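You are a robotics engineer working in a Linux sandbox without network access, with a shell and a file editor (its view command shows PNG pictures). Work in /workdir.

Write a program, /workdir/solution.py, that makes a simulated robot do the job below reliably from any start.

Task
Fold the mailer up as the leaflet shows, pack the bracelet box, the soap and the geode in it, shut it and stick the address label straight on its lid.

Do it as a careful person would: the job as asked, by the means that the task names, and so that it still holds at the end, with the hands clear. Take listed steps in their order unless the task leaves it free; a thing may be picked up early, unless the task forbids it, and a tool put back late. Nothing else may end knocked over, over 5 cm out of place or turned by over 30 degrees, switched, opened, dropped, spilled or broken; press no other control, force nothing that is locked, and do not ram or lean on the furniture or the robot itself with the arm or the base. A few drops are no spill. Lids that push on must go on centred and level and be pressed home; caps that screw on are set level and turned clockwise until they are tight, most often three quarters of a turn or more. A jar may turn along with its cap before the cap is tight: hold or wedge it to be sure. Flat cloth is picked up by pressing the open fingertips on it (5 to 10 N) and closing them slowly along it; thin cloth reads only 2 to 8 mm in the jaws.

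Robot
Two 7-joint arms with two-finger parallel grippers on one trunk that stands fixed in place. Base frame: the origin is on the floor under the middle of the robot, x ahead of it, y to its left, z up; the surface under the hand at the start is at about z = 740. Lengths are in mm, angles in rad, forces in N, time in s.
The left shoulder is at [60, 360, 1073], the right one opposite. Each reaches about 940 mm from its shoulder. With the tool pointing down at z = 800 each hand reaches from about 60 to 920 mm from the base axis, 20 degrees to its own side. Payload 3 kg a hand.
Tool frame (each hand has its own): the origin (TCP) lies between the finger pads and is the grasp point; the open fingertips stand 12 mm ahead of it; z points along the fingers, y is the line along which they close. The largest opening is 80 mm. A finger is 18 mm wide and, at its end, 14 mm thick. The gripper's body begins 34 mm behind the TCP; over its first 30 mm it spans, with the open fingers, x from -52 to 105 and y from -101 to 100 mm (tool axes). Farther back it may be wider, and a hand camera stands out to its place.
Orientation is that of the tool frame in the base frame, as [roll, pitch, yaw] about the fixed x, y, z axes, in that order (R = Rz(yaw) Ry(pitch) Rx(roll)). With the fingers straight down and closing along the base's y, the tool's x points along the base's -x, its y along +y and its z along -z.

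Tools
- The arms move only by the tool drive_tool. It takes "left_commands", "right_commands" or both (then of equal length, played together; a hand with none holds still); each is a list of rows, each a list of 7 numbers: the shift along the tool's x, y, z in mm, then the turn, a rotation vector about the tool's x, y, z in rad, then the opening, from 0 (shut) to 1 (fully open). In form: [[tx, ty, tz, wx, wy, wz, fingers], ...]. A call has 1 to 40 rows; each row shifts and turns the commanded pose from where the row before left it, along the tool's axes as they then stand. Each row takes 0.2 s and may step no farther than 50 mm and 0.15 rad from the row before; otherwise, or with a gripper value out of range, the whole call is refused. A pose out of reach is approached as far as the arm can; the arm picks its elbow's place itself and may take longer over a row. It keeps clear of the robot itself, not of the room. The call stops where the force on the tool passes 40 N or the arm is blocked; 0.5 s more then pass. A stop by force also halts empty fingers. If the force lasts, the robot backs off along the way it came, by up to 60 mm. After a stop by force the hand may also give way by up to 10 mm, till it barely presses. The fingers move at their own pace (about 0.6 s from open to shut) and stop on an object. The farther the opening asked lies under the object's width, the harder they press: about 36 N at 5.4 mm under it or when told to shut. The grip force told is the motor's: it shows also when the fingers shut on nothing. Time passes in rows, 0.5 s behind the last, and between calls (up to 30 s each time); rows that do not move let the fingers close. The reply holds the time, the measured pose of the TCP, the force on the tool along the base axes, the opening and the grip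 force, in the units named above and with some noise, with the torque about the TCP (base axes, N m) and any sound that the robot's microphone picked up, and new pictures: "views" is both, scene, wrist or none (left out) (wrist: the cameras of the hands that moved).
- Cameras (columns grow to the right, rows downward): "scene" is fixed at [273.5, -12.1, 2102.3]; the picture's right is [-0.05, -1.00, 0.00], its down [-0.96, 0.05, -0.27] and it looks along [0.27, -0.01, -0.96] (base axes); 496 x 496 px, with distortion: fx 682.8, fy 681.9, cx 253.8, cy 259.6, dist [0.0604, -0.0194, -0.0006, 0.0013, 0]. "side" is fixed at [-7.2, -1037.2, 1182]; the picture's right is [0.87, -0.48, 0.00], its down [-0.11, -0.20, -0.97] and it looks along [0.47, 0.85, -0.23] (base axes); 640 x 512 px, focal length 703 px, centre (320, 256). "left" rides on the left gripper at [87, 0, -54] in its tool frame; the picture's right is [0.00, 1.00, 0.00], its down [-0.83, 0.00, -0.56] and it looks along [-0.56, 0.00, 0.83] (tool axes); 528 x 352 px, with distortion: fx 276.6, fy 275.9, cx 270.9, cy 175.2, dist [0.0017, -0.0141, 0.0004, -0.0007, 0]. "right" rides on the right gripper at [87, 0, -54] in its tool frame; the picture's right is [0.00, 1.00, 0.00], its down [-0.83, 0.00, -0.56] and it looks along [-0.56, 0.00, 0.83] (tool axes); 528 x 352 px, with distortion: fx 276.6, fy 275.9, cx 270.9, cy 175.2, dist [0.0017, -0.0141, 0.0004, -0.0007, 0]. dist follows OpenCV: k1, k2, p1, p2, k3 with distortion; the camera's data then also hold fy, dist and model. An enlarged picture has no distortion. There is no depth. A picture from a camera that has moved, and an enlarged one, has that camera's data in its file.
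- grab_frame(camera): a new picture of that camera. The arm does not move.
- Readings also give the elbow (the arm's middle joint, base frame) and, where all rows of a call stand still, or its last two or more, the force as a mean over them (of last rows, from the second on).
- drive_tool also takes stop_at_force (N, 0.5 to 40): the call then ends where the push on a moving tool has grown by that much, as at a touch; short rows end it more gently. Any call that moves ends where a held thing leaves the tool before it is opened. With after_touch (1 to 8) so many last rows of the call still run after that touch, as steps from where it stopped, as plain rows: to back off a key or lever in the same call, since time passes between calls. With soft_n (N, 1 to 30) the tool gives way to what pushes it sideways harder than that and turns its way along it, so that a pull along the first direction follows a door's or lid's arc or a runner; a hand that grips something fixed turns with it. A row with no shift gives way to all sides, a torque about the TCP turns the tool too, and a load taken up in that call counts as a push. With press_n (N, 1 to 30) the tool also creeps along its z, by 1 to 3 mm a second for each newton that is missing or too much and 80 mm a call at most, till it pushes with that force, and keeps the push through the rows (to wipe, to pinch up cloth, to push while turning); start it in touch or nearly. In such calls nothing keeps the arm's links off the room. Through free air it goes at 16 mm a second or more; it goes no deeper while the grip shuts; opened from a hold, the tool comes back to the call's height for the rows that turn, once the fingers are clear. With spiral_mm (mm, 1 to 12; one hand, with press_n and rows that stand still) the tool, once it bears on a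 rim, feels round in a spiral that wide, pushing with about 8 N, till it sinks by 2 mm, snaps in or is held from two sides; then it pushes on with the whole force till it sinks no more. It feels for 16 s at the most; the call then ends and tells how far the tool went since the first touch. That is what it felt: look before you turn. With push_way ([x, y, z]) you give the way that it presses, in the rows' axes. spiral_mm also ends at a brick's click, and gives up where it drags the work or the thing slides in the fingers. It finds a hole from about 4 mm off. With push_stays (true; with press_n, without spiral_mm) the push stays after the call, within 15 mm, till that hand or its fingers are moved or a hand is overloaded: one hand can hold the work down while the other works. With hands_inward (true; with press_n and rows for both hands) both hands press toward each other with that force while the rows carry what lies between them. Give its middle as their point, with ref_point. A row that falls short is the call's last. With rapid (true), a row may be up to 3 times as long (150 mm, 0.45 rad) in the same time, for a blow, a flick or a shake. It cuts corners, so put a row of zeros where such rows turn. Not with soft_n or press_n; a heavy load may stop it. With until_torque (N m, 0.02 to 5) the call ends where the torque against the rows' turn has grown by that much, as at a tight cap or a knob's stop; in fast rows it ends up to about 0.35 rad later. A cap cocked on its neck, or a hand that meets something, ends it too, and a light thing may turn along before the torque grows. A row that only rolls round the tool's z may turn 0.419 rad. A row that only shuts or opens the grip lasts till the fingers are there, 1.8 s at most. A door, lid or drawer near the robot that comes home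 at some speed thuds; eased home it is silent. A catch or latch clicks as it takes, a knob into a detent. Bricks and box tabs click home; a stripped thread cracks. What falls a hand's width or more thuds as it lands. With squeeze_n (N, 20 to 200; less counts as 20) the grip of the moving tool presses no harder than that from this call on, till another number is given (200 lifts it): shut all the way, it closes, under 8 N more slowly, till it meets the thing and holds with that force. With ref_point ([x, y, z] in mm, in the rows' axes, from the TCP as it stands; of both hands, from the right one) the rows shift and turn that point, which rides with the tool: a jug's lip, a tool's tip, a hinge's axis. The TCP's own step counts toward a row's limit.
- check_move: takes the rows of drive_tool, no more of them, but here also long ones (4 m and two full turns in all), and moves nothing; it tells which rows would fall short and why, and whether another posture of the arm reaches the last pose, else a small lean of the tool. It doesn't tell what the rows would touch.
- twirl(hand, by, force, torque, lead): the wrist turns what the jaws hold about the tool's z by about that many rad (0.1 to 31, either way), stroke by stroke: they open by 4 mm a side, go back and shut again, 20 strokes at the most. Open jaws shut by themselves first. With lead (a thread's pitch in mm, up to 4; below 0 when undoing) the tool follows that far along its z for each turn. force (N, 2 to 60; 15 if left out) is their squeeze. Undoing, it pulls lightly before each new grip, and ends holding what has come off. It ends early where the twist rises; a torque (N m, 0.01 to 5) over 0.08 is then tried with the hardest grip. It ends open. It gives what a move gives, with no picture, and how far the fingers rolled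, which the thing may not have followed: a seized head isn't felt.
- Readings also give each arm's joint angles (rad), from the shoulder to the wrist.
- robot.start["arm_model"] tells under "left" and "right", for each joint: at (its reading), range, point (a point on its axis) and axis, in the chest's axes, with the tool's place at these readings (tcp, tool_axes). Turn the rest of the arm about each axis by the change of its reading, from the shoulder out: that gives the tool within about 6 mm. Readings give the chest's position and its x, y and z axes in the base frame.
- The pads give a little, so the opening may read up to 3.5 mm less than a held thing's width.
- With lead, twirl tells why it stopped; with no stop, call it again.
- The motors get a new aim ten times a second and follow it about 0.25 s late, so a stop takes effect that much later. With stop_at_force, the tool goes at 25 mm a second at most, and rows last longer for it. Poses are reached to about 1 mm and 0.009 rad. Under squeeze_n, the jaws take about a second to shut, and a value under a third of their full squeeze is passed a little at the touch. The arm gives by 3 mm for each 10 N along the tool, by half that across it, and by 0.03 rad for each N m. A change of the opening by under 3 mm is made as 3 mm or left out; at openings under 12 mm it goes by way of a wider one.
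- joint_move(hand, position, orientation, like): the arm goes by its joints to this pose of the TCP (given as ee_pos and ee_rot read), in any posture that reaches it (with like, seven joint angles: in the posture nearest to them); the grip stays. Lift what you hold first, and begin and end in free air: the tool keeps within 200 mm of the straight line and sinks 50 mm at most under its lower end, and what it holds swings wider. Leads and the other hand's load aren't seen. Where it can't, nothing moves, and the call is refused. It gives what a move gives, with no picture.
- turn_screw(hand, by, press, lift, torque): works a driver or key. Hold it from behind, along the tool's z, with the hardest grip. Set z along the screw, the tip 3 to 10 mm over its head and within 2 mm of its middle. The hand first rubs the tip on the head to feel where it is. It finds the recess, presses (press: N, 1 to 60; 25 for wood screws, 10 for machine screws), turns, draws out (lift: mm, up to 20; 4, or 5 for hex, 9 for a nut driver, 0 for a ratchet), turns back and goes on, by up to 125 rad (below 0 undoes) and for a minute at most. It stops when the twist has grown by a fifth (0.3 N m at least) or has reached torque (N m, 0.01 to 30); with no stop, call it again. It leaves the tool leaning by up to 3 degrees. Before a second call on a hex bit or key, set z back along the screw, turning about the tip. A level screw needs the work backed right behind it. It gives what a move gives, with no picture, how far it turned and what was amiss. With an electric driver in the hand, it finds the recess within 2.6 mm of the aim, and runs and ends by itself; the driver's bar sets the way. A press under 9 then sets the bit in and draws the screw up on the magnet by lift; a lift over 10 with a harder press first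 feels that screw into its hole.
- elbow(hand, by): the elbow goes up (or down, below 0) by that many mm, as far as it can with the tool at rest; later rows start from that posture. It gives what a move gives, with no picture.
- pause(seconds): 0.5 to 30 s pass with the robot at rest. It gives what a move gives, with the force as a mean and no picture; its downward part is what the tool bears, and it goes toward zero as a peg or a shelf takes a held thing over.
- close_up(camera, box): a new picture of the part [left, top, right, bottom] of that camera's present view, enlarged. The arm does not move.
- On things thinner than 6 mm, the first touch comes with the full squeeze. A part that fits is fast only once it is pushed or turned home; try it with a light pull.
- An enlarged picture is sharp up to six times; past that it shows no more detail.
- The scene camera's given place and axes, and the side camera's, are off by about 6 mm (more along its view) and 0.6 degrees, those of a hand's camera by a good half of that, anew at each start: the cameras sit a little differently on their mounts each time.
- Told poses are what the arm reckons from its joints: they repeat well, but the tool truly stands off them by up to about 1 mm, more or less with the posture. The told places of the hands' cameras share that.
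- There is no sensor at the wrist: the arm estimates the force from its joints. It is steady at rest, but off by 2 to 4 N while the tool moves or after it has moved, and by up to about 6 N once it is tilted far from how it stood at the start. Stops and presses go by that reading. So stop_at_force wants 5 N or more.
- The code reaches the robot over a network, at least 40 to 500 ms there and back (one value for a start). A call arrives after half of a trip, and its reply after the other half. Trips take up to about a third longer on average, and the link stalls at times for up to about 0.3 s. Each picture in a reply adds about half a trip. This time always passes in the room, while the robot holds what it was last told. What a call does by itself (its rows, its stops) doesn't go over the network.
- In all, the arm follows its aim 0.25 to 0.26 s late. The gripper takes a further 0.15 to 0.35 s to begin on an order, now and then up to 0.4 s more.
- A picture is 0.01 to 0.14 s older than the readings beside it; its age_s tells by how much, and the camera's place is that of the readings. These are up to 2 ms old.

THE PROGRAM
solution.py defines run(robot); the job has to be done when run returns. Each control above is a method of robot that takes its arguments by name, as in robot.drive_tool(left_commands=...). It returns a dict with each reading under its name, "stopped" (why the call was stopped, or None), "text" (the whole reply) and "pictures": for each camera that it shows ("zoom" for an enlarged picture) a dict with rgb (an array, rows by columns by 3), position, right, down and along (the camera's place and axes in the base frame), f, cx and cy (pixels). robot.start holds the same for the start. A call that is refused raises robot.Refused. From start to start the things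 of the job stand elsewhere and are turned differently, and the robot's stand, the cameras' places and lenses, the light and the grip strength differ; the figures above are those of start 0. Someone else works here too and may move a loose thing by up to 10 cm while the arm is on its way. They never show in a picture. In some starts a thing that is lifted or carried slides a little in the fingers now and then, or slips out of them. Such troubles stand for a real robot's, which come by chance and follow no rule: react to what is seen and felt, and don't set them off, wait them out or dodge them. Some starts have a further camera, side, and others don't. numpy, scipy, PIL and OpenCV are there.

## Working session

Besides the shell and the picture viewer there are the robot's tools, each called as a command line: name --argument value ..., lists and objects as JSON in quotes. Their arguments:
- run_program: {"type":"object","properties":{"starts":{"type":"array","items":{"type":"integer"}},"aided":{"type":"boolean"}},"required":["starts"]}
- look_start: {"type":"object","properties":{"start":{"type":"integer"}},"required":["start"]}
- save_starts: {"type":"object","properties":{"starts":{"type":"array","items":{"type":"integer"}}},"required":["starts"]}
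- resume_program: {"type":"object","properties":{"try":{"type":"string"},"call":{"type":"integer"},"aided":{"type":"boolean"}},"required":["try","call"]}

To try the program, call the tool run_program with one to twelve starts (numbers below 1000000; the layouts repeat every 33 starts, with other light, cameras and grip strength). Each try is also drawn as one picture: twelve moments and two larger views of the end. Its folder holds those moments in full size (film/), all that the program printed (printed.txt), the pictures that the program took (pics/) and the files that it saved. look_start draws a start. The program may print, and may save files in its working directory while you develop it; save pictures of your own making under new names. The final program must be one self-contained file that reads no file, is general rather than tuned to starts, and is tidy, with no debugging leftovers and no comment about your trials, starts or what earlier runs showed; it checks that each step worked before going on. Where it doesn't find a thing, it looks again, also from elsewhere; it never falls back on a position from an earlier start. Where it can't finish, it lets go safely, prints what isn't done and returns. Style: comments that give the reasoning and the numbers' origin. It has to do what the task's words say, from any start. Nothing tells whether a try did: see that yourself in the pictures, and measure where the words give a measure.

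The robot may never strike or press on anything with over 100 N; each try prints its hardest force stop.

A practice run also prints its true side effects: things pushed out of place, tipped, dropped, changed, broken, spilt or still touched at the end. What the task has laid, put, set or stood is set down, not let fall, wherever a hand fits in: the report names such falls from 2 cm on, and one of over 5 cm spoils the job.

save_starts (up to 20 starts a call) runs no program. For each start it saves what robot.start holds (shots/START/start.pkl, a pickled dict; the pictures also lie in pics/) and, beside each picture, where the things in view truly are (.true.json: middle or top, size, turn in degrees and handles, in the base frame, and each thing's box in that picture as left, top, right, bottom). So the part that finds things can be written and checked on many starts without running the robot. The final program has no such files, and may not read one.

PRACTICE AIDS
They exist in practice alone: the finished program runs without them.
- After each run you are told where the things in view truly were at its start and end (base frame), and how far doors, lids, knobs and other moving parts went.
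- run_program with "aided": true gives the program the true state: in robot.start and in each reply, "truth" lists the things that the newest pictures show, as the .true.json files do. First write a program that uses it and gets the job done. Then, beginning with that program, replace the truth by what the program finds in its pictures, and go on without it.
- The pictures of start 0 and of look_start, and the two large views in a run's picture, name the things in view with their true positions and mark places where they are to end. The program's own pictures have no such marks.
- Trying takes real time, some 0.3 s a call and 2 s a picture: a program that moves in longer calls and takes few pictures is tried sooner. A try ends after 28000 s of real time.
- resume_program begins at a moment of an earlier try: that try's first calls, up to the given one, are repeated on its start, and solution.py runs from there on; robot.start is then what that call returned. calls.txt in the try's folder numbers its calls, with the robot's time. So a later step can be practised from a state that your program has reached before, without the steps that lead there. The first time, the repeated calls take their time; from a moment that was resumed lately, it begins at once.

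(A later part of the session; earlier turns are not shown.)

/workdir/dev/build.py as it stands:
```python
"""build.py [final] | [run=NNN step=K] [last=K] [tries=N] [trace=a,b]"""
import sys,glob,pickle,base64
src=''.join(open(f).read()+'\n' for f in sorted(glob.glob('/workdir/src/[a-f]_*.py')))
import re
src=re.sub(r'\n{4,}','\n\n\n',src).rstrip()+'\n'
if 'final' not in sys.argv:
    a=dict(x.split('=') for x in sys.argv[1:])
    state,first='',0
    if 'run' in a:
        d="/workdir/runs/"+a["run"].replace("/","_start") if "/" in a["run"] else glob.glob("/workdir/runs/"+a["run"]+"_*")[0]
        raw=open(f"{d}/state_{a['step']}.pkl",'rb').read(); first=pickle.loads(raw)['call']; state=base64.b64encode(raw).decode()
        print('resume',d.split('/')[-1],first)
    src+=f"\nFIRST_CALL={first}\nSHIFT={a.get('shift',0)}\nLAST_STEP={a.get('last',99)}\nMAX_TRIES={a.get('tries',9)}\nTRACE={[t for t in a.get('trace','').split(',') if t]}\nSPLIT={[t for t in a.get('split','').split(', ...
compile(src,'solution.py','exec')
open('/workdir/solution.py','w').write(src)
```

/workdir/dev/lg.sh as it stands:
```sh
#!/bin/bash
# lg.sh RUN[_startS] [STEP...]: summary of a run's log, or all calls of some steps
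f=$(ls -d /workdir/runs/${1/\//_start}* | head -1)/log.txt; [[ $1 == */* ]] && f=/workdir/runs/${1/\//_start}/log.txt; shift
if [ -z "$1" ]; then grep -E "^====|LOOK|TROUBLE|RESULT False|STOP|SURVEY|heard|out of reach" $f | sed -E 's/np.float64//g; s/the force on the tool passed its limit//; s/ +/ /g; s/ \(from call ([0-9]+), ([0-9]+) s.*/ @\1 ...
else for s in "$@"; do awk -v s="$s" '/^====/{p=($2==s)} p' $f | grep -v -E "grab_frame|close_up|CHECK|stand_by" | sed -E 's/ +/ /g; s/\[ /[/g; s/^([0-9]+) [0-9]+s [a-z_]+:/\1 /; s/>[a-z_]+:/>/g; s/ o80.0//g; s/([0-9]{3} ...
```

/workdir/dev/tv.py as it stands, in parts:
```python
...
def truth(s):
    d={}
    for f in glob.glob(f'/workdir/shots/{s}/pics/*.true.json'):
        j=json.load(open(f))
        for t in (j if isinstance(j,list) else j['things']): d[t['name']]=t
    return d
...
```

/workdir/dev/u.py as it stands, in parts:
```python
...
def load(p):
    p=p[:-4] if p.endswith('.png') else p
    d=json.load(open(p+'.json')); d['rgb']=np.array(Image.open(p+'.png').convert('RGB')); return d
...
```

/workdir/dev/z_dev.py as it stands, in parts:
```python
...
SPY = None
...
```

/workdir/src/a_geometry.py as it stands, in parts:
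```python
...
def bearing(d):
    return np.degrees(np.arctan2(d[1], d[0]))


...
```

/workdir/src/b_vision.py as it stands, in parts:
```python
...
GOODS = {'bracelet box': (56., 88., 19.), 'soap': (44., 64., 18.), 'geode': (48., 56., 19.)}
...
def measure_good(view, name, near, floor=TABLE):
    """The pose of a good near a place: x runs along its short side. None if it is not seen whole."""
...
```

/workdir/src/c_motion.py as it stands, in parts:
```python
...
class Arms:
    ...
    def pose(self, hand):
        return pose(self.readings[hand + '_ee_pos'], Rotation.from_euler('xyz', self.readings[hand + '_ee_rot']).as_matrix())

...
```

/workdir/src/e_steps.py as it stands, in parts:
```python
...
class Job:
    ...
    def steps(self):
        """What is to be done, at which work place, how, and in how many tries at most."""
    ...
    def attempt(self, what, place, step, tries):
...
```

run_program --starts '[49,34,37,39,40,45,50,51]' --aided true

```text
start 49: the program ran to its end; ended at 1238 s after 725 calls; force stops 1, the hardest at 40 N; side effects: none; picture: runs/105_start49/film.png
truly, at the start (base frame, mm): mailer middle [584.0, 39.0, 742.0], turned -124.0 degrees; bracelet box middle [544.0, 339.0, 749.0], turned -46.0 degrees; mailer inside top [587.0, 37.0, 743.0], turned -124.0 degrees; soap middle [570.0, 454.0, 749.0], turned -175.0 degrees; geode middle [770.0, 258.0, 749.0], turned 174.0 degrees; address label middle [648.0, -287.0, 815.0], turned -83.0 degrees; mailer right wall top middle [498.0, -90.0, 742.0], turned to -0.0 degrees (shut 90.0, open 0.0); mailer right outer wall middle [516.0, -63.0, 742.0], turned to -0.0 degrees (shut 90.0, open 0.0); mailer right inner wall middle [481.0, -116.0, 742.0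], turned to -0.0 degrees (shut 90.0, open 0.0); mailer right front ear middle [453.0, -10.0, 742.0], turned to -0.0 degrees (shut 90.0, open 0.0); mailer right back ear middle [589.0, -101.0, 742.0], turned to -0.0 degrees (shut 90.0, open 0.0); mailer front wall middle [515.0, 85.0, 742.0], turned to -0.0 degrees (shut 90.0, open 0.0); mailer back wall middle [653.0, -7.0, 742.0], turned to -0.0 degrees (shut 90.0, open 0.0); mailer right lid wing middle [665.0, -138.0, 742.0], turned to -0.0 degrees (shut 90.0, open 0.0); mailer lid middle [721.0, -52.0, 742.0], turned to 0.0 degrees (shut 90.0, open 0.0); mailer left front ear middle [579.0, 179.0, 742.0], turned to -0.0 degrees (shut 90.0, open 0.0)
truly, at the end (base frame, mm): mailer middle [569.0, 130.0, 741.0], turned -96.0 degrees; bracelet box middle [575.0, 175.0, 752.0], turned -96.0 degrees; mailer inside top [573.0, 130.0, 743.0], turned -96.0 degrees; soap middle [595.0, 106.0, 752.0], turned 174.0 degrees; geode middle [550.0, 108.0, 752.0], turned 161.0 degrees; address label middle [572.0, 117.0, 799.0], turned -97.0 degrees; mailer right wall top middle [560.0, 41.0, 800.0], turned to 90.1 degrees (shut 90.0, open 0.0); mailer left wall top middle [578.0, 220.0, 799.0], turned to 90.9 degrees (shut 90.0, open 0.0); mailer left front ear middle [548.0, 223.0, 769.0], turned to 89.5 degrees (shut 90.0, open 0.0); mailer right lid wing middle [561.0, 48.0, 776.0], turned to 88.9 degrees (shut 90.0, open 0.0); mailer right outer wall middle [559.0, 37.0, 771.0], turned to 89.5 degrees (shut 90.0, open 0.0); mailer right front ear middle [529.0, 44.0, 769.0], turned to 89.5 degrees (shut 90.0, open 0.0); mailer left lid wing middle [578.0, 212.0, 776.0], turned to 88.9 degrees (shut 90.0, open 0.0);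 mailer right inner wall middle [560.0, 44.0, 771.0], turned to 89.2 degrees (shut 90.0, open 0.0); mailer left outer wall middle [579.0, 223.0, 771.0], turned to 89.5 degrees (shut 90.0, open 0.0); mailer left inner wall middle [578.0, 216.0, 771.0], turned to 88.4 degrees (shut 90.0, open 0.0)
truly, parts that move: mailer right wall top turns from 90 (shut) to 0 (open) degrees: -0 at the start, -0.3 to 98.2 on the way, 90.1 at the end; mailer right outer wall turns from 90 (shut) to 0 (open) degrees: -0 at the start, -0 to 90.4 on the way, 89.5 at the end; mailer right inner wall turns from 90 (shut) to 0 (open) degrees: -0 at the start, -0 to 110.4 on the way, 89.2 at the end; mailer right front ear turns from 90 (shut) to 0 (open) degrees: -0 at the start, -6.2 to 142 on the way, 89.5 at the end; mailer right back ear turns from 90 (shut) to 0 (open) degrees: -0 at the start, -0 to 140.6 on the way, 89.5 at the end; mailer front wall turns from 90 (shut) to 0 (open) degrees: -0 at the start, -0 to 137.8 on the way, 89.3 at the end; mailer back wall turns from 90 (shut) to 0 (open) degrees: -0 at the start, -0 to 133.7 on the way, 91.1 at the end; mailer right lid wing turns from 90 (shut) to 0 (open) degrees: -0 at the start, -0 to 147.1 on the way, 88.9 at the end
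ALL DONE
725 calls, 1237 s, real 1660 s

start 34: the program ran to its end; ended at 1242 s after 713 calls; force stops 0; side effects: none; picture: runs/105_start34/film.png
truly, at the start (base frame, mm): mailer middle [531.0, 26.0, 741.0], turned -97.0 degrees; bracelet box middle [527.0, 280.0, 751.0], turned 149.0 degrees; mailer inside top [535.0, 26.0, 743.0], turned -97.0 degrees; soap middle [760.0, 242.0, 749.0], turned 47.0 degrees; geode middle [527.0, 407.0, 749.0], turned -61.0 degrees; address label middle [671.0, -230.0, 815.0], turned -121.0 degrees; label feeder middle [722.0, -260.0, 777.0], turned -121.0 degrees; mailer left inner wall middle [553.0, 212.0, 741.0], turned to -0.0 degrees (shut 90.0, open 0.0); mailer right back ear middle [599.0, -96.0, 741.0], turned to 0.0 degrees (shut 90.0, open 0.0); mailer right lid wing middle [683.0, -96.0, 741.0], turned to 0.0 degrees (shut 90.0, open 0.0); mailer left wall top middle [549.0, 180.0, 742.0], turned to -0.0 degrees (shut 90.0, open 0.0); mailer right inner wall middle [509.0, -159.0, 741.0], turned to 0.0 degrees (shut 90.0, open 0.0); mailer right wall top middle [513.0, -128.0, 741.0], turned to 0.0 degrees (shut 90.0, open 0.0); mailer right outer wall middle [516.0, -95.0, 741.0], turned to 0.0 degrees (shut 90.0, open 0.0); mailer left front ear middle [463.0, 149.0, 741.0], turned to -0.0 degrees (shut 90.0, open 0.0); mailer left outer wall middle [545.0, 148.0, 742.0], turned to 0.0 degrees (shut 90.0, open 0.0)
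truly, at the end (base frame, mm): mailer middle [536.0, 94.0, 741.0], turned -90.0 degrees; bracelet box middle [537.0, 137.0, 752.0], turned 90.0 degrees; mailer inside top [540.0, 94.0, 743.0], turned -90.0 degrees; soap middle [564.0, 73.0, 752.0], turned 0.0 degrees; geode middle [517.0, 68.0, 752.0], turned -173.0 degrees; address label middle [537.0, 82.0, 799.0], turned -89.0 degrees; mailer left wall top middle [535.0, 184.0, 799.0], turned to 93.6 degrees (shut 90.0, open 0.0); mailer right wall top middle [536.0, 3.0, 800.0], turned to 88.7 degrees (shut 90.0, open 0.0); mailer left front ear middle [505.0, 184.0, 769.0], turned to 89.5 degrees (shut 90.0, open 0.0); mailer left lid wing middle [536.0, 176.0, 776.0], turned to 88.9 degrees (shut 90.0, open 0.0); mailer right front ear middle [506.0, 3.0, 769.0], turned to 89.5 degrees (shut 90.0, open 0.0); mailer left outer wall middle [535.0, 187.0, 771.0], turned to 89.5 degrees (shut 90.0, open 0.0); mailer right lid wing middle [537.0, 11.0, 776.0], turned to 88.9 degrees (shut 90.0, open 0.0); mailer right outer wall middle [536.0, 0.0, 771.0], turned to 89.5 degrees (shut 90.0, open 0.0); mailer left inner wall middle [536.0, 180.0, 771.0], turned to 85.6 degrees (shut 90.0, open 0.0); mailer right inner wall middle [536.0, 7.0, 771.0], turned to 90.6 degrees (shut 90.0, open 0.0)
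truly, parts that move: mailer left inner wall turns from 90 (shut) to 0 (open) degrees: -0 at the start, -0 to 107.5 on the way, 85.6 at the end; mailer right back ear turns from 90 (shut) to 0 (open) degrees: 0 at the start, 0 to 141.1 on the way, 89.5 at the end; mailer right lid wing turns from 90 (shut) to 0 (open) degrees: 0 at the start, 0 to 150.7 on the way, 88.9 at the end; mailer left wall top turns from 90 (shut) to 0 (open) degrees: -0 at the start, -0.4 to 98.6 on the way, 93.6 at the end; mailer right inner wall turns from 90 (shut) to 0 (open) degrees: 0 at the start, 0 to 107.5 on the way, 90.6 at the end; mailer right wall top turns from 90 (shut) to 0 (open) degrees: 0 at the start, -0.3 to 99 on the way, 88.7 at the end; mailer right outer wall turns from 90 (shut) to 0 (open) degrees: 0 at the start, 0 to 90.4 on the way, 89.5 at the end; mailer left front ear turns from 90 (shut) to 0 (open) degrees: -0 at the start, -8.3 to 141.6 on the way, 89.5 at the end
ALL DONE
713 calls, 1241 s, real 1679 s

start 37: the program ran to its end; ended at 1225 s after 732 calls; force stops 0; side effects: none; picture: runs/105_start37/film.png
truly, at the start (base frame, mm): mailer middle [425.0, 66.0, 742.0], turned -63.0 degrees; bracelet box middle [429.0, 374.0, 749.0], turned -98.0 degrees; mailer inside top [429.0, 68.0, 743.0], turned -63.0 degrees; soap middle [588.0, 177.0, 752.0], turned -74.0 degrees; geode middle [702.0, 223.0, 749.0], turned 25.0 degrees; address label middle [394.0, -358.0, 815.0], turned -80.0 degrees; mailer left lid wing middle [524.0, 234.0, 741.0], turned to 0.0 degrees (shut 90.0, open 0.0); leaflet middle [810.0, -45.0, 873.0], turned -85.0 degrees; mailer left back ear middle [445.0, 204.0, 741.0], turned to 0.0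 degrees (shut 90.0, open 0.0); mailer right inner wall middle [511.0, -100.0, 742.0], turned to -0.0 degrees (shut 90.0, open 0.0); mailer right wall top middle [496.0, -71.0, 742.0], turned to -0.0 degrees (shut 90.0, open 0.0); mailer right back ear middle [550.0, 3.0, 741.0], turned to 0.0 degrees (shut 90.0, open 0.0); mailer right outer wall middle [482.0, -43.0, 742.0], turned to -0.0 degrees (shut 90.0, open 0.0); mailer left inner wall middle [339.0, 232.0, 741.0], turned to 0.0 degrees (shut 90.0, open 0.0); mailer tuck flap middle [640.0, 177.0, 741.0], turned to 0.0 degrees (shut 90.0, open 0.0); mailer lid middle [571.0, 142.0, 741.0], turned to -0.0 degrees (shut 90.0, open 0.0)
truly, at the end (base frame, mm): mailer middle [500.0, 44.0, 741.0], turned -90.0 degrees; bracelet box middle [501.0, 87.0, 752.0], turned -90.0 degrees; mailer inside top [504.0, 44.0, 743.0], turned -90.0 degrees; soap middle [529.0, 21.0, 752.0], turned 180.0 degrees; geode middle [483.0, 19.0, 752.0], turned 0.0 degrees; address label middle [500.0, 33.0, 799.0], turned -89.0 degrees; mailer right wall top middle [499.0, -47.0, 800.0], turned to 88.5 degrees (shut 90.0, open 0.0); mailer left wall top middle [500.0, 134.0, 799.0], turned to 93.7 degrees (shut 90.0, open 0.0); mailer right front ear middle [469.0, -46.0, 769.0], turned to 89.5 degrees (shut 90.0, open 0.0); mailer right lid wing middle [500.0, -39.0, 776.0], turned to 88.9 degrees (shut 90.0, open 0.0); mailer right outer wall middle [499.0, -50.0, 771.0], turned to 89.5 degrees (shut 90.0, open 0.0); mailer left front ear middle [469.0, 134.0, 769.0], turned to 89.5 degrees (shut 90.0, open 0.0); mailer left lid wing middle [501.0, 126.0, 776.0], turned to 88.9 degrees (shut 90.0, open 0.0); mailer left outer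 wall middle [500.0, 137.0, 771.0], turned to 89.5 degrees (shut 90.0, open 0.0); mailer right inner wall middle [499.0, -43.0, 771.0], turned to 90.8 degrees (shut 90.0, open 0.0); mailer left inner wall middle [500.0, 130.0, 771.0], turned to 85.6 degrees (shut 90.0, open 0.0)
truly, parts that move: mailer left lid wing turns from 90 (shut) to 0 (open) degrees: 0 at the start, -5.2 to 150 on the way, 88.9 at the end; mailer left back ear turns from 90 (shut) to 0 (open) degrees: 0 at the start, 0 to 140.5 on the way, 89.5 at the end; mailer right inner wall turns from 90 (shut) to 0 (open) degrees: -0 at the start, -0 to 109.1 on the way, 90.8 at the end; mailer right wall top turns from 90 (shut) to 0 (open) degrees: -0 at the start, -0.3 to 98.4 on the way, 88.5 at the end; mailer right back ear turns from 90 (shut) to 0 (open) degrees: 0 at the start, 0 to 140.2 on the way, 89.5 at the end; mailer right outer wall turns from 90 (shut) to 0 (open) degrees: -0 at the start, -0 to 90.5 on the way, 89.5 at the end; mailer left inner wall turns from 90 (shut) to 0 (open) degrees: 0 at the start, 0 to 107.5 on the way, 85.6 at the end; mailer tuck flap turns from 90 (shut) to 0 (open) degrees: 0 at the start, 0 to 143.2 on the way, 88 at the end
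ALL DONE
732 calls, 1225 s, real 1676 s

start 39: the program ran to its end; ended at 1307 s after 707 calls; force stops 1, the hardest at 40 N; side effects: none; picture: runs/105_start39/film.png
truly, at the start (base frame, mm): mailer middle [565.0, 2.0, 741.0], turned -112.0 degrees; bracelet box middle [594.0, 269.0, 749.0], turned 32.0 degrees; mailer inside top [568.0, 1.0, 743.0], turned -112.0 degrees; soap middle [520.0, 485.0, 749.0], turned -167.0 degrees; geode middle [437.0, 333.0, 749.0], turned -65.0 degrees; address label middle [523.0, -281.0, 815.0], turned -91.0 degrees; mailer right front ear middle [446.0, -72.0, 741.0], turned to -0.0 degrees (shut 90.0, open 0.0); mailer right outer wall middle [519.0, -111.0, 741.0], turned to -0.0 degrees (shut 90.0, open 0.0); mailer right wall top middle [507.0, -141.0, 741.0], turned to 0.0 degrees (shut 90.0, open 0.0); mailer right inner wall middle [495.0, -171.0, 741.0], turned to 0.0 degrees (shut 90.0, open 0.0); mailer front wall middle [488.0, 33.0, 741.0], turned to 0.0 degrees (shut 90.0, open 0.0); mailer right back ear middle [598.0, -134.0, 741.0], turned to 0.0 degrees (shut 90.0, open 0.0); mailer back wall middle [642.0, -29.0, 741.0], turned to -0.0 degrees (shut 90.0, open 0.0); label feeder middle [583.0, -283.0, 777.0], turned -91.0 degrees; mailer left front ear middle [532.0, 138.0, 741.0], turned to -0.0 degrees (shut 90.0, open 0.0); mailer left inner wall middle [635.0, 175.0, 741.0], turned to 0.0 degrees (shut 90.0, open 0.0)
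truly, at the end (base frame, mm): mailer middle [536.0, 112.0, 741.0], turned -89.0 degrees; bracelet box middle [537.0, 158.0, 752.0], turned 90.0 degrees; mailer inside top [540.0, 112.0, 743.0], turned -89.0 degrees; soap middle [565.0, 93.0, 752.0], turned -179.0 degrees; geode middle [520.0, 89.0, 752.0], turned 168.0 degrees; address label middle [536.0, 101.0, 799.0], turned -88.0 degrees; mailer right wall top middle [537.0, 22.0, 800.0], turned to 87.9 degrees (shut 90.0, open 0.0); mailer left wall top middle [535.0, 202.0, 799.0], turned to 92.5 degrees (shut 90.0, open 0.0); mailer right front ear middle [506.0, 22.0, 769.0], turned to 89.5 degrees (shut 90.0, open 0.0); mailer right lid wing middle [538.0, 30.0, 776.0], turned to 88.9 degrees (shut 90.0, open 0.0); mailer left front ear middle [504.0, 202.0, 769.0], turned to 89.5 degrees (shut 90.0, open 0.0); mailer left lid wing middle [535.0, 195.0, 776.0], turned to 88.9 degrees (shut 90.0, open 0.0); mailer right outer wall middle [537.0, 19.0, 771.0], turned to 89.5 degrees (shut 90.0, open 0.0); mailer left outer wall middle [535.0, 206.0, 771.0], turned to 89.5 degrees (shut 90.0, open 0.0); mailer right inner wall middle [537.0, 26.0, 771.0], turned to 91.4 degrees (shut 90.0, open 0.0); mailer left inner wall middle [535.0, 199.0, 771.0], turned to 86.8 degrees (shut 90.0, open 0.0)
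truly, parts that move: mailer right front ear turns from 90 (shut) to 0 (open) degrees: -0 at the start, -4.9 to 141.9 on the way, 89.5 at the end; mailer right outer wall turns from 90 (shut) to 0 (open) degrees: -0 at the start, -0 to 90.4 on the way, 89.5 at the end; mailer right wall top turns from 90 (shut) to 0 (open) degrees: 0 at the start, -0.3 to 98.7 on the way, 87.9 at the end; mailer right inner wall turns from 90 (shut) to 0 (open) degrees: 0 at the start, 0 to 111.3 on the way, 91.4 at the end; mailer front wall turns from 90 (shut) to 0 (open) degrees: 0 at the start, 0 to 137.1 on the way, 89.3 at the end; mailer right back ear turns from 90 (shut) to 0 (open) degrees: 0 at the start, 0 to 142.1 on the way, 89.5 at the end; mailer back wall turns from 90 (shut) to 0 (open) degrees: -0 at the start, -0 to 133.5 on the way, 91.1 at the end; mailer left front ear turns from 90 (shut) to 0 (open) degrees: -0 at the start, -4.9 to 141.1 on the way, 89.5 at the end
ALL DONE
707 calls, 1306 s, real 1740 s

start 40: the program ran to its end; ended at 1183 s after 709 calls; force stops 1, the hardest at 40 N; side effects: none; picture: runs/105_start40/film.png
truly, at the start (base frame, mm): mailer middle [502.0, -34.0, 741.0], turned -98.0 degrees; bracelet box middle [523.0, 309.0, 749.0], turned 108.0 degrees; mailer inside top [506.0, -35.0, 743.0], turned -98.0 degrees; soap middle [631.0, 192.0, 749.0], turned 11.0 degrees; geode middle [740.0, 96.0, 749.0], turned 101.0 degrees; address label middle [481.0, -433.0, 815.0], turned -118.0 degrees; mailer left inner wall middle [527.0, 151.0, 741.0], turned to 0.0 degrees (shut 90.0, open 0.0); mailer left wall top middle [523.0, 119.0, 741.0], turned to 0.0 degrees (shut 90.0, open 0.0); mailer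 left outer wall middle [519.0, 87.0, 741.0], turned to -0.0 degrees (shut 90.0, open 0.0); mailer left front ear middle [437.0, 90.0, 741.0], turned to -0.0 degrees (shut 90.0, open 0.0); mailer left back ear middle [598.0, 68.0, 741.0], turned to 0.0 degrees (shut 90.0, open 0.0); mailer right lid wing middle [652.0, -158.0, 741.0], turned to 0.0 degrees (shut 90.0, open 0.0); mailer right back ear middle [568.0, -158.0, 741.0], turned to 0.0 degrees (shut 90.0, open 0.0); label feeder middle [533.0, -461.0, 777.0], turned -118.0 degrees; mailer right inner wall middle [477.0, -219.0, 741.0], turned to 0.0 degrees (shut 90.0, open 0.0); mailer right wall top middle [481.0, -187.0, 741.0], turned to 0.0 degrees (shut 90.0, open 0.0)
truly, at the end (base frame, mm): mailer middle [539.0, 2.0, 741.0], turned -90.0 degrees; bracelet box middle [541.0, 45.0, 752.0], turned 89.0 degrees; mailer inside top [543.0, 2.0, 743.0], turned -90.0 degrees; soap middle [568.0, -20.0, 752.0], turned 0.0 degrees; geode middle [523.0, -21.0, 752.0], turned 23.0 degrees; address label middle [539.0, -10.0, 799.0], turned -89.0 degrees; mailer right wall top middle [539.0, -88.0, 799.0], turned to 91.1 degrees (shut 90.0, open 0.0); mailer left wall top middle [539.0, 92.0, 800.0], turned to 90.2 degrees (shut 90.0, open 0.0); mailer right front ear middle [508.0, -88.0, 769.0], turned to 89.5 degrees (shut 90.0, open 0.0); mailer right lid wing middle [539.0, -80.0, 776.0], turned to 88.9 degrees (shut 90.0, open 0.0); mailer left front ear middle [509.0, 92.0, 769.0], turned to 89.5 degrees (shut 90.0, open 0.0); mailer left lid wing middle [540.0, 84.0, 776.0], turned to 88.9 degrees (shut 90.0, open 0.0); mailer right outer wall middle [539.0, -91.0, 771.0], turned to 89.5 degrees (shut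 90.0, open 0.0); mailer left outer wall middle [540.0, 96.0, 771.0], turned to 89.5 degrees (shut 90.0, open 0.0); mailer right inner wall middle [539.0, -84.0, 771.0], turned to 88.2 degrees (shut 90.0, open 0.0); mailer left inner wall middle [539.0, 88.0, 771.0], turned to 89.1 degrees (shut 90.0, open 0.0)
truly, parts that move: mailer left inner wall turns from 90 (shut) to 0 (open) degrees: 0 at the start, 0 to 106.9 on the way, 89.1 at the end; mailer left wall top turns from 90 (shut) to 0 (open) degrees: 0 at the start, -0.4 to 99.1 on the way, 90.2 at the end; mailer left outer wall turns from 90 (shut) to 0 (open) degrees: -0 at the start, -0 to 90.4 on the way, 89.5 at the end; mailer left front ear turns from 90 (shut) to 0 (open) degrees: -0 at the start, -6.7 to 141.8 on the way, 89.5 at the end; mailer left back ear turns from 90 (shut) to 0 (open) degrees: 0 at the start, 0 to 139.9 on the way, 89.5 at the end; mailer right lid wing turns from 90 (shut) to 0 (open) degrees: 0 at the start, 0 to 148.8 on the way, 88.9 at the end; mailer right back ear turns from 90 (shut) to 0 (open) degrees: 0 at the start, 0 to 139.1 on the way, 89.5 at the end; mailer right inner wall turns from 90 (shut) to 0 (open) degrees: 0 at the start, 0 to 109.4 on the way, 88.2 at the end
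ALL DONE
709 calls, 1183 s, real 1614 s

start 45: the program ran to its end; ended at 1523 s after 762 calls; force stops 2, the hardest at 40 N; side effects: none; picture: runs/105_start45/film.png
truly, at the start (base frame, mm): mailer middle [523.0, -6.0, 742.0], turned -117.0 degrees; bracelet box middle [411.0, 269.0, 749.0], turned -81.0 degrees; mailer inside top [526.0, -8.0, 743.0], turned -117.0 degrees; soap middle [521.0, 308.0, 749.0], turned -27.0 degrees; geode middle [655.0, 153.0, 752.0], turned -61.0 degrees; address label middle [597.0, -401.0, 815.0], turned -81.0 degrees; mailer left front ear middle [501.0, 132.0, 742.0], turned to -0.0 degrees (shut 90.0, open 0.0); label feeder middle [656.0, -391.0, 777.0], turned -81.0 degrees; mailer left inner wall middle [607.0, 160.0, 742.0], turned to 0.0 degrees (shut 90.0, open 0.0); mailer left wall top middle [592.0, 132.0, 742.0], turned to -0.0 degrees (shut 90.0, open 0.0); mailer right lid wing middle [623.0, -173.0, 741.0], turned to 0.0 degrees (shut 90.0, open 0.0); mailer left outer wall middle [578.0, 103.0, 742.0], turned to -0.0 degrees (shut 90.0, open 0.0); mailer right back ear middle [544.0, -144.0, 741.0], turned to 0.0 degrees (shut 90.0, open 0.0); mailer front wall middle [449.0, 31.0, 742.0], turned to -0.0 degrees (shut 90.0, open 0.0); mailer lid middle [669.0, -80.0, 741.0], turned to -0.0 degrees (shut 90.0, open 0.0); red candle middle [519.0, 554.0, 774.0], turned -90.0 degrees
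truly, at the end (base frame, mm): mailer middle [515.0, 36.0, 741.0], turned -91.0 degrees; bracelet box middle [513.0, 81.0, 752.0], turned -91.0 degrees; mailer inside top [519.0, 36.0, 743.0], turned -91.0 degrees; soap middle [541.0, 15.0, 752.0], turned 178.0 degrees; geode middle [493.0, 13.0, 752.0], turned 171.0 degrees; address label middle [516.0, 25.0, 799.0], turned -91.0 degrees; mailer right wall top middle [513.0, -54.0, 800.0], turned to 89.2 degrees (shut 90.0, open 0.0); mailer left wall top middle [517.0, 126.0, 800.0], turned to 89.7 degrees (shut 90.0, open 0.0); mailer left front ear middle [486.0, 127.0, 769.0], turned to 89.5 degrees (shut 90.0, open 0.0); mailer right lid wing middle [513.0, -46.0, 776.0], turned to 88.9 degrees (shut 90.0, open 0.0); mailer right front ear middle [482.0, -53.0, 769.0], turned to 89.5 degrees (shut 90.0, open 0.0); mailer left lid wing middle [517.0, 119.0, 776.0], turned to 88.9 degrees (shut 90.0, open 0.0); mailer right outer wall middle [512.0, -57.0, 771.0], turned to 89.5 degrees (shut 90.0, open 0.0); mailer left outer wall middle [517.0, 130.0, 771.0], turned to 89.5 degrees (shut 90.0, open 0.0); mailer right inner wall middle [513.0, -50.0, 771.0], turned to 90.1 degrees (shut 90.0, open 0.0); mailer left inner wall middle [516.0, 123.0, 771.0], turned to 89.6 degrees (shut 90.0, open 0.0)
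truly, parts that move: mailer left front ear turns from 90 (shut) to 0 (open) degrees: -0 at the start, -6.7 to 142.3 on the way, 89.5 at the end; mailer left inner wall turns from 90 (shut) to 0 (open) degrees: 0 at the start, 0 to 107 on the way, 89.6 at the end; mailer left wall top turns from 90 (shut) to 0 (open) degrees: -0 at the start, -0.4 to 98.8 on the way, 89.7 at the end; mailer right lid wing turns from 90 (shut) to 0 (open) degrees: 0 at the start, 0 to 150.5 on the way, 88.9 at the end; mailer left outer wall turns from 90 (shut) to 0 (open) degrees: -0 at the start, -0.1 to 90.4 on the way, 89.5 at the end; mailer right back ear turns from 90 (shut) to 0 (open) degrees: 0 at the start, 0 to 140.5 on the way, 89.5 at the end; mailer front wall turns from 90 (shut) to 0 (open) degrees: -0 at the start, -0 to 138 on the way, 89.4 at the end; mailer lid turns from 90 (shut) to 0 (open) degrees: -0 at the start, -42.4 to 91.5 on the way, 91.3 at the end
clear the ground: stopped in row 7 (left hand): the force on the tool passed its limit at 40 N (the readings are from after the stop); the commanded pose is now the measured one
clear the ground: the thing slipped out of the fingers
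ALL DONE
762 calls, 1522 s, real 1937 s

start 50: the program ran to its end; ended at 1434 s after 704 calls; force stops 0; side effects: none; picture: runs/105_start50/film.png
truly, at the start (base frame, mm): mailer middle [602.0, 39.0, 741.0], turned -107.0 degrees; bracelet box middle [584.0, 470.0, 749.0], turned 92.0 degrees; mailer inside top [606.0, 38.0, 743.0], turned -107.0 degrees; soap middle [590.0, 311.0, 749.0], turned 177.0 degrees; geode middle [851.0, 270.0, 749.0], turned -89.0 degrees; address label middle [752.0, -299.0, 815.0], turned -84.0 degrees; mailer left front ear middle [558.0, 172.0, 741.0], turned to -0.0 degrees (shut 90.0, open 0.0); mailer right front ear middle [490.0, -45.0, 741.0], turned to -0.0 degrees (shut 90.0, open 0.0); mailer front wall middle [523.0, 64.0, 741.0], turned to 0.0 degrees (shut 90.0, open 0.0); mailer right wall top middle [556.0, -109.0, 741.0], turned to 0.0 degrees (shut 90.0, open 0.0); mailer right outer wall middle [565.0, -78.0, 741.0], turned to -0.0 degrees (shut 90.0, open 0.0); mailer left wall top middle [648.0, 187.0, 741.0], turned to 0.0 degrees (shut 90.0, open 0.0); mailer left outer wall middle [638.0, 156.0, 741.0], turned to -0.0 degrees (shut 90.0, open 0.0); mailer left inner wall middle [658.0, 217.0, 741.0], turned to 0.0 degrees (shut 90.0, open 0.0); mailer right inner wall middle [546.0, -139.0, 741.0], turned to 0.0 degrees (shut 90.0, open 0.0); mailer right back ear middle [646.0, -94.0, 741.0], turned to 0.0 degrees (shut 90.0, open 0.0)
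truly, at the end (base frame, mm): mailer middle [586.0, 31.0, 741.0], turned -90.0 degrees; bracelet box middle [588.0, 75.0, 752.0], turned 89.0 degrees; mailer inside top [590.0, 31.0, 743.0], turned -90.0 degrees; soap middle [613.0, 10.0, 752.0], turned 180.0 degrees; geode middle [565.0, 5.0, 752.0], turned -176.0 degrees; address label middle [585.0, 20.0, 799.0], turned -89.0 degrees; mailer left wall top middle [587.0, 121.0, 800.0], turned to 89.7 degrees (shut 90.0, open 0.0); mailer right wall top middle [585.0, -59.0, 799.0], turned to 90.7 degrees (shut 90.0, open 0.0); mailer left front ear middle [556.0, 121.0, 769.0], turned to 89.5 degrees (shut 90.0, open 0.0); mailer left lid wing middle [587.0, 113.0, 776.0], turned to 88.9 degrees (shut 90.0, open 0.0); mailer right front ear middle [555.0, -59.0, 769.0], turned to 89.5 degrees (shut 90.0, open 0.0); mailer right lid wing middle [586.0, -52.0, 776.0], turned to 88.9 degrees (shut 90.0, open 0.0); mailer left outer wall middle [587.0, 124.0, 771.0], turned to 89.5 degrees (shut 90.0, open 0.0); mailer right outer wall middle [585.0, -63.0, 771.0], turned to 89.5 degrees (shut 90.0, open 0.0); mailer left inner wall middle [587.0, 117.0, 771.0], turned to 89.6 degrees (shut 90.0, open 0.0); mailer right inner wall middle [585.0, -56.0, 771.0], turned to 88.6 degrees (shut 90.0, open 0.0)
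truly, parts that move: mailer left front ear turns from 90 (shut) to 0 (open) degrees: -0 at the start, -6.9 to 141.9 on the way, 89.5 at the end; mailer right front ear turns from 90 (shut) to 0 (open) degrees: -0 at the start, -6.9 to 142.1 on the way, 89.5 at the end; mailer front wall turns from 90 (shut) to 0 (open) degrees: 0 at the start, 0 to 138.1 on the way, 89.4 at the end; mailer right wall top turns from 90 (shut) to 0 (open) degrees: 0 at the start, -0.3 to 99 on the way, 90.7 at the end; mailer right outer wall turns from 90 (shut) to 0 (open) degrees: -0 at the start, -0 to 90.4 on the way, 89.5 at the end; mailer left wall top turns from 90 (shut) to 0 (open) degrees: 0 at the start, -0.3 to 98.4 on the way, 89.7 at the end; mailer left outer wall turns from 90 (shut) to 0 (open) degrees: -0 at the start, -0.4 to 90.4 on the way, 89.5 at the end; mailer left inner wall turns from 90 (shut) to 0 (open) degrees: 0 at the start, 0 to 106.2 on the way, 89.6 at the end
ALL DONE
704 calls, 1432 s, real 1810 s

start 51: the program ran to its end; ended at 1469 s after 771 calls; force stops 0; side effects: none; picture: runs/105_start51/film.png
truly, at the start (base frame, mm): mailer middle [635.0, 41.0, 742.0], turned -174.0 degrees; bracelet box middle [666.0, 255.0, 749.0], turned -143.0 degrees; mailer inside top [635.0, 37.0, 743.0], turned -174.0 degrees; soap middle [494.0, 209.0, 749.0], turned -116.0 degrees; geode middle [771.0, 269.0, 749.0], turned 66.0 degrees; address label middle [558.0, -315.0, 815.0], turned -90.0 degrees; mailer tuck flap middle [658.0, -200.0, 741.0], turned to 0.0 degrees (shut 90.0, open 0.0); mailer lid middle [651.0, -122.0, 742.0], turned to 0.0 degrees (shut 90.0, open 0.0); label feeder middle [618.0, -315.0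, 777.0], turned -90.0 degrees; mailer right lid wing middle [548.0, -133.0, 742.0], turned to -0.0 degrees (shut 90.0, open 0.0); mailer back wall middle [643.0, -42.0, 742.0], turned to -0.0 degrees (shut 90.0, open 0.0); mailer left lid wing middle [754.0, -113.0, 742.0], turned to -0.0 degrees (shut 90.0, open 0.0); mailer right back ear middle [530.0, -51.0, 742.0], turned to -0.0 degrees (shut 90.0, open 0.0); mailer left back ear middle [756.0, -29.0, 742.0], turned to -0.0 degrees (shut 90.0, open 0.0); mailer right outer wall middle [513.0, 29.0, 742.0], turned to -0.0 degrees (shut 90.0, open 0.0); mailer right wall top middle [481.0, 26.0, 742.0], turned to -0.0 degrees (shut 90.0, open 0.0)
truly, at the end (base frame, mm): mailer middle [535.0, 84.0, 741.0], turned -90.0 degrees; bracelet box middle [536.0, 128.0, 752.0], turned -90.0 degrees; mailer inside top [539.0, 84.0, 743.0], turned -90.0 degrees; soap middle [564.0, 64.0, 752.0], turned -179.0 degrees; geode middle [519.0, 61.0, 752.0], turned 20.0 degrees; address label middle [535.0, 71.0, 799.0], turned -89.0 degrees; mailer right wall top middle [535.0, -6.0, 800.0], turned to 89.5 degrees (shut 90.0, open 0.0); mailer left wall top middle [534.0, 174.0, 799.0], turned to 92.9 degrees (shut 90.0, open 0.0); mailer right front ear middle [505.0, -7.0, 769.0], turned to 89.5 degrees (shut 90.0, open 0.0); mailer left front ear middle [504.0, 174.0, 769.0], turned to 89.5 degrees (shut 90.0, open 0.0); mailer right lid wing middle [536.0, 1.0, 776.0], turned to 88.9 degrees (shut 90.0, open 0.0); mailer left lid wing middle [535.0, 166.0, 776.0], turned to 88.9 degrees (shut 90.0, open 0.0); mailer right outer wall middle [535.0, -10.0, 771.0], turned to 89.5 degrees (shut 90.0, open 0.0); mailer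 left outer wall middle [534.0, 177.0, 771.0], turned to 89.5 degrees (shut 90.0, open 0.0); mailer right inner wall middle [535.0, -3.0, 771.0], turned to 89.8 degrees (shut 90.0, open 0.0); mailer left inner wall middle [534.0, 170.0, 771.0], turned to 86.4 degrees (shut 90.0, open 0.0)
truly, parts that move: mailer tuck flap turns from 90 (shut) to 0 (open) degrees: 0 at the start, 0 to 144.7 on the way, 88 at the end; mailer lid turns from 90 (shut) to 0 (open) degrees: 0 at the start, -41.5 to 91.5 on the way, 91.3 at the end; mailer right lid wing turns from 90 (shut) to 0 (open) degrees: -0 at the start, -0 to 150.2 on the way, 88.9 at the end; mailer back wall turns from 90 (shut) to 0 (open) degrees: -0 at the start, -0 to 133.7 on the way, 91.1 at the end; mailer left lid wing turns from 90 (shut) to 0 (open) degrees: -0 at the start, -5.4 to 150.9 on the way, 88.9 at the end; mailer right back ear turns from 90 (shut) to 0 (open) degrees: -0 at the start, -0 to 140.6 on the way, 89.5 at the end; mailer left back ear turns from 90 (shut) to 0 (open) degrees: -0 at the start, -0 to 142.2 on the way, 89.5 at the end; mailer right outer wall turns from 90 (shut) to 0 (open) degrees: -0 at the start, -0 to 90.4 on the way, 89.5 at the end
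pack the soap: the thing slipped out of the fingers
pack the geode: the thing slipped out of the fingers
ALL DONE
771 calls, 1467 s, real 1886 s
```

```bash
cd /workdir; W=170 dev/lg.sh 105/45 1 | sed -E 's/stopped in row.*limit/LIMIT/' | head -34
```

```text
==== 1 clear the ground (from call 28, 30 s, real 38 s)
30 1510>1448 travel 21 |l [518 305 880.9] F[0 -1 0] e4
 GOOD soap (array([521.5, 309.5]), -27) ([521.0, 308.0, 749.0], -27.0, 0)
33 1510>1460 travel 5 |l [521 310 796.6] F[0 -1 0] o66.1
34 1510>1461 move 8 |l [521 308 761.2] F[0 -2 0] o66.1 e10
35 1510>1462 grip 1 |l [521 308 761.4] F[0 -2 1] o43.5
36 1510>1469 move 5 |l [521 308 811.6] F[0 -1 -2] o43.5
38 1511>1496 travel 40 |l [591 348 803.4] F[0 -1 0] o43.5 e59
39 1511>1496 travel 22 |l [630 369 799.3] F[-1 -1 -1] o43.5 e89
40 1511>1497>1479 move 8 |l [630 369 761.7] F[0 0 0] o43.5 e93
41 1511>1497>1484 grip 1 |l [630 369 761.6] F[0 0 0] o51.3
42 1511>1497>1485 move 4 |l [630 369 797.9] F[2 0 -2] o51.3
44 1510>1448 travel 24 |l [411 266 880.3] F[2 0 -2] e-34f
 GOOD bracelet box (array([413.5, 269.4]), -81) ([411.0, 269.0, 749.0], -81.0, 0)
47 1510>1460 travel 5 |l [413 269 796.2] F[1 -1 1]
48 1510>1461 move 8 |l [413 269 771.7] F[1 -1 -1] e54 STOP LIMIT at 40 N (the readings
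 TROUBLE LIMIT at 40 N (the readings are from after the stop); the commanded pose is now the measured one
49 2126 withdraw pause |l [413 269 771.6] F[1 -1 -1] e54 |r [530 -193 1048.8] F[-1 0 0] e10f
50 2126 withdraw 11 |l [413 270 825.9] F[0 -3 -1] e20
 LOOK x=523 y=-6 yaw=-117 [0.1s 1.00]
58 1506>1435>1367 travel 12 |l [430 331 1071.1] F[0 0 -1] e-7f |r [430 -330 1072.4] F[0 1 -1] e9f
 GOOD bracelet box None ([435.0, 354.0, 749.0], -79.0, 0)
63 1510>1448 travel 6 |l [436 354 881.9] F[1 -1 0] e-2f
 GOOD bracelet box (array([438.3, 355.6]), -79) ([435.0, 354.0, 749.0], -79.0, 0)
66 1510>1460 travel 5 |l [438 354 795.8] F[-1 0 0]
67 1510>1461 move 7 |l [438 356 760.7] F[0 0 1] e5
68 1510>1462 grip 1 |l [438 356 760.8] F[1 0 1] o54.5
69 1510>1469 move 5 |l [438 356 811.4] F[-1 -1 -3] o54.5
71 1511>1496 travel 38 |l [644 502 800.5] F[1 0 -1] o54.5 e-8
72 1511>1497>1479 move 8 |l [644 498 761.6] F[0 1 0] o54.5 e-9
73 1511>1497>1484 grip 1 |l [644 498 761.7] F[0 1 0] o62.3
74 1511>1497>1485 move 4 |l [644 499 800.2] F[0 0 -1] o62.3
76 1510>1448 travel 19 |l [652 155 881.3] F[0 0 -1] e-6
 GOOD geode (array([657.8, 154.6]), -54) ([655.0, 153.0, 752.0], -61.0, 0)
```

View /workdir/runs/105_start45/film.png

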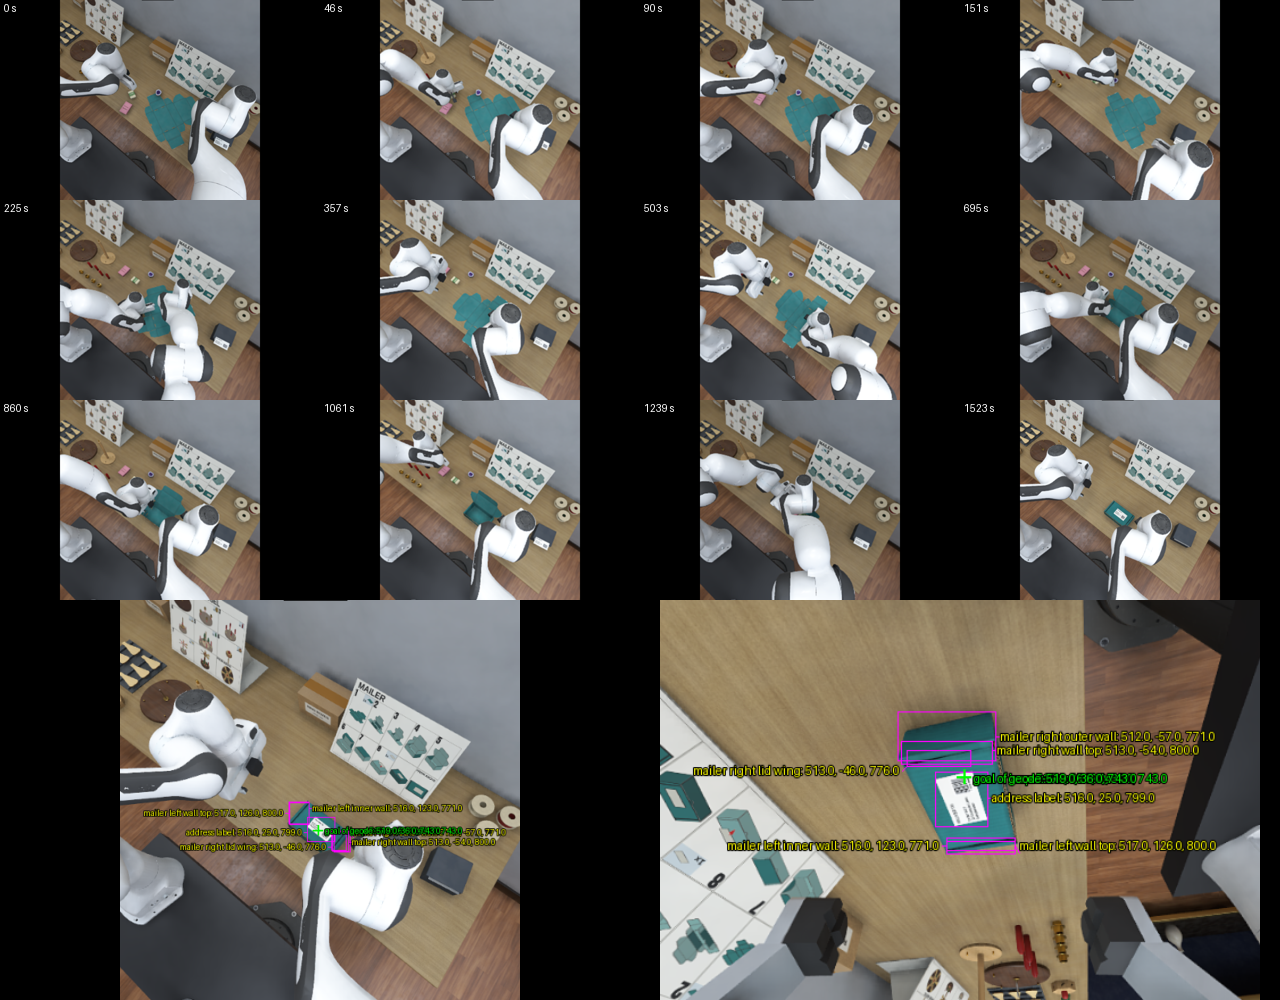

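```bash
cd /workdir && sed -n '/^def spot_good/,/^def white_patches/p' src/b_vision.py | head -70; cat > dev/x21.py <<'EOF'
def experiment(job):
    arms = job.arms
    move = arms.move
    def spy(paths, *a, **k):
        if k.get('stop_at_force') and arms.load['left'] is None and not job.carried:
            view = job.view('left')
            here = arms.pose('left')[:2, 3]
            for name in GOODS:
                t = SPY.truth.get(name)
                if t and np.linalg.norm(np.array(t['centre'][:2]) - here) < 130:
                    g = measure_good(view, name, here)
                    print('hover', name, np.rint(here), 'true', t['centre'], t['yaw'], 'seen', None if g is None else (np.round(g[:2, 3], 1), round(bearing(g[:, 0]))))
        return move(paths, *a, **k)
    arms.move = spy
    job.attempt(*job.steps()[1])
EOF
python3 dev/build.py run=105/45 step=1 exp=x21
```

```text
def spot_good(views, name, floor=TABLE):
    """Where most of the views show a good's mark, or None."""
    points = plane((620, 150), 520, 4., floor + GOODS[name][2])
    marked = sum(ndimage.uniform_filter(view.sample(mark_of(view, name), points), 5) for view in views)
    bare = sum(ndimage.uniform_filter(view.sample(view.warm & ~top_of(view, name), points), 3) for view in views)
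    score = ndimage.uniform_filter(marked - bare, 7 if name == 'bracelet box' else 2)
    return points[largest_patch(score > .7 * score.max())].mean(0)[:2] if score.max() > .45 else None


def rectangle(points):
    """Middle, bearing of the short side, short and long side of the least rectangle around the points."""
    centre, (a, b), angle = cv2.minAreaRect(points[:, :2].astype(np.float32))
    return np.array(centre), wrap(angle + 90 * (a > b), -90, 180), min(a, b) + .5, max(a, b) + .5


def measure_good(view, name, near, floor=TABLE):
    """The pose of a good near a place: x runs along its short side. None if it is not seen whole."""
    short, long, height = GOODS[name]
    points = plane(near, 150, 1., floor + height)
    mark = largest_patch(ndimage.binary_opening(view.sample(mark_of(view, name), points) > .5, iterations=2))
    if mark.sum() < 120:
        return None
    top = view.sample(top_of(view, name), points) > .5
    top &= np.linalg.norm(points - points[mark].mean(0), axis=-1) < np.hypot(short, long) / 2 + 14
    top = ndimage.binary_fill_holes(ndimage.binary_closing(top, iterations=2))
    top = largest_patch(ndimage.binary_opening(top, iterations=4))
    if name != 'geode':
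        # A box shows a side too. Its top is what stays of the patch when that is slid away by the side's width.
        shift = (points[mark].mean(0) - view.frame()[:3, 3]) * (height / (view.frame()[2, 3] - floor))
        top &= ndimage.shift(top, shift[:2] * (1. if name == 'bracelet box' else .6), order=0)
    if top.sum() < .5 * short * long:
        return None
    centre, yaw, a, b = rectangle(points[top])
    if abs(a - short) > 9 or abs(b - long) > 10:
        return None
    if name == 'geode':
        # An uneven stone sits still in the jaws where it is narrowest.
        yaw = min(range(-90, 90, 2), key=lambda turn: np.ptp(points[top][:, :2] @ unit(turn)))
    return flat(*centre, yaw, floor)


def white_patches(view, frame, reach, least_light=1.):
resume 105_start45 28
```

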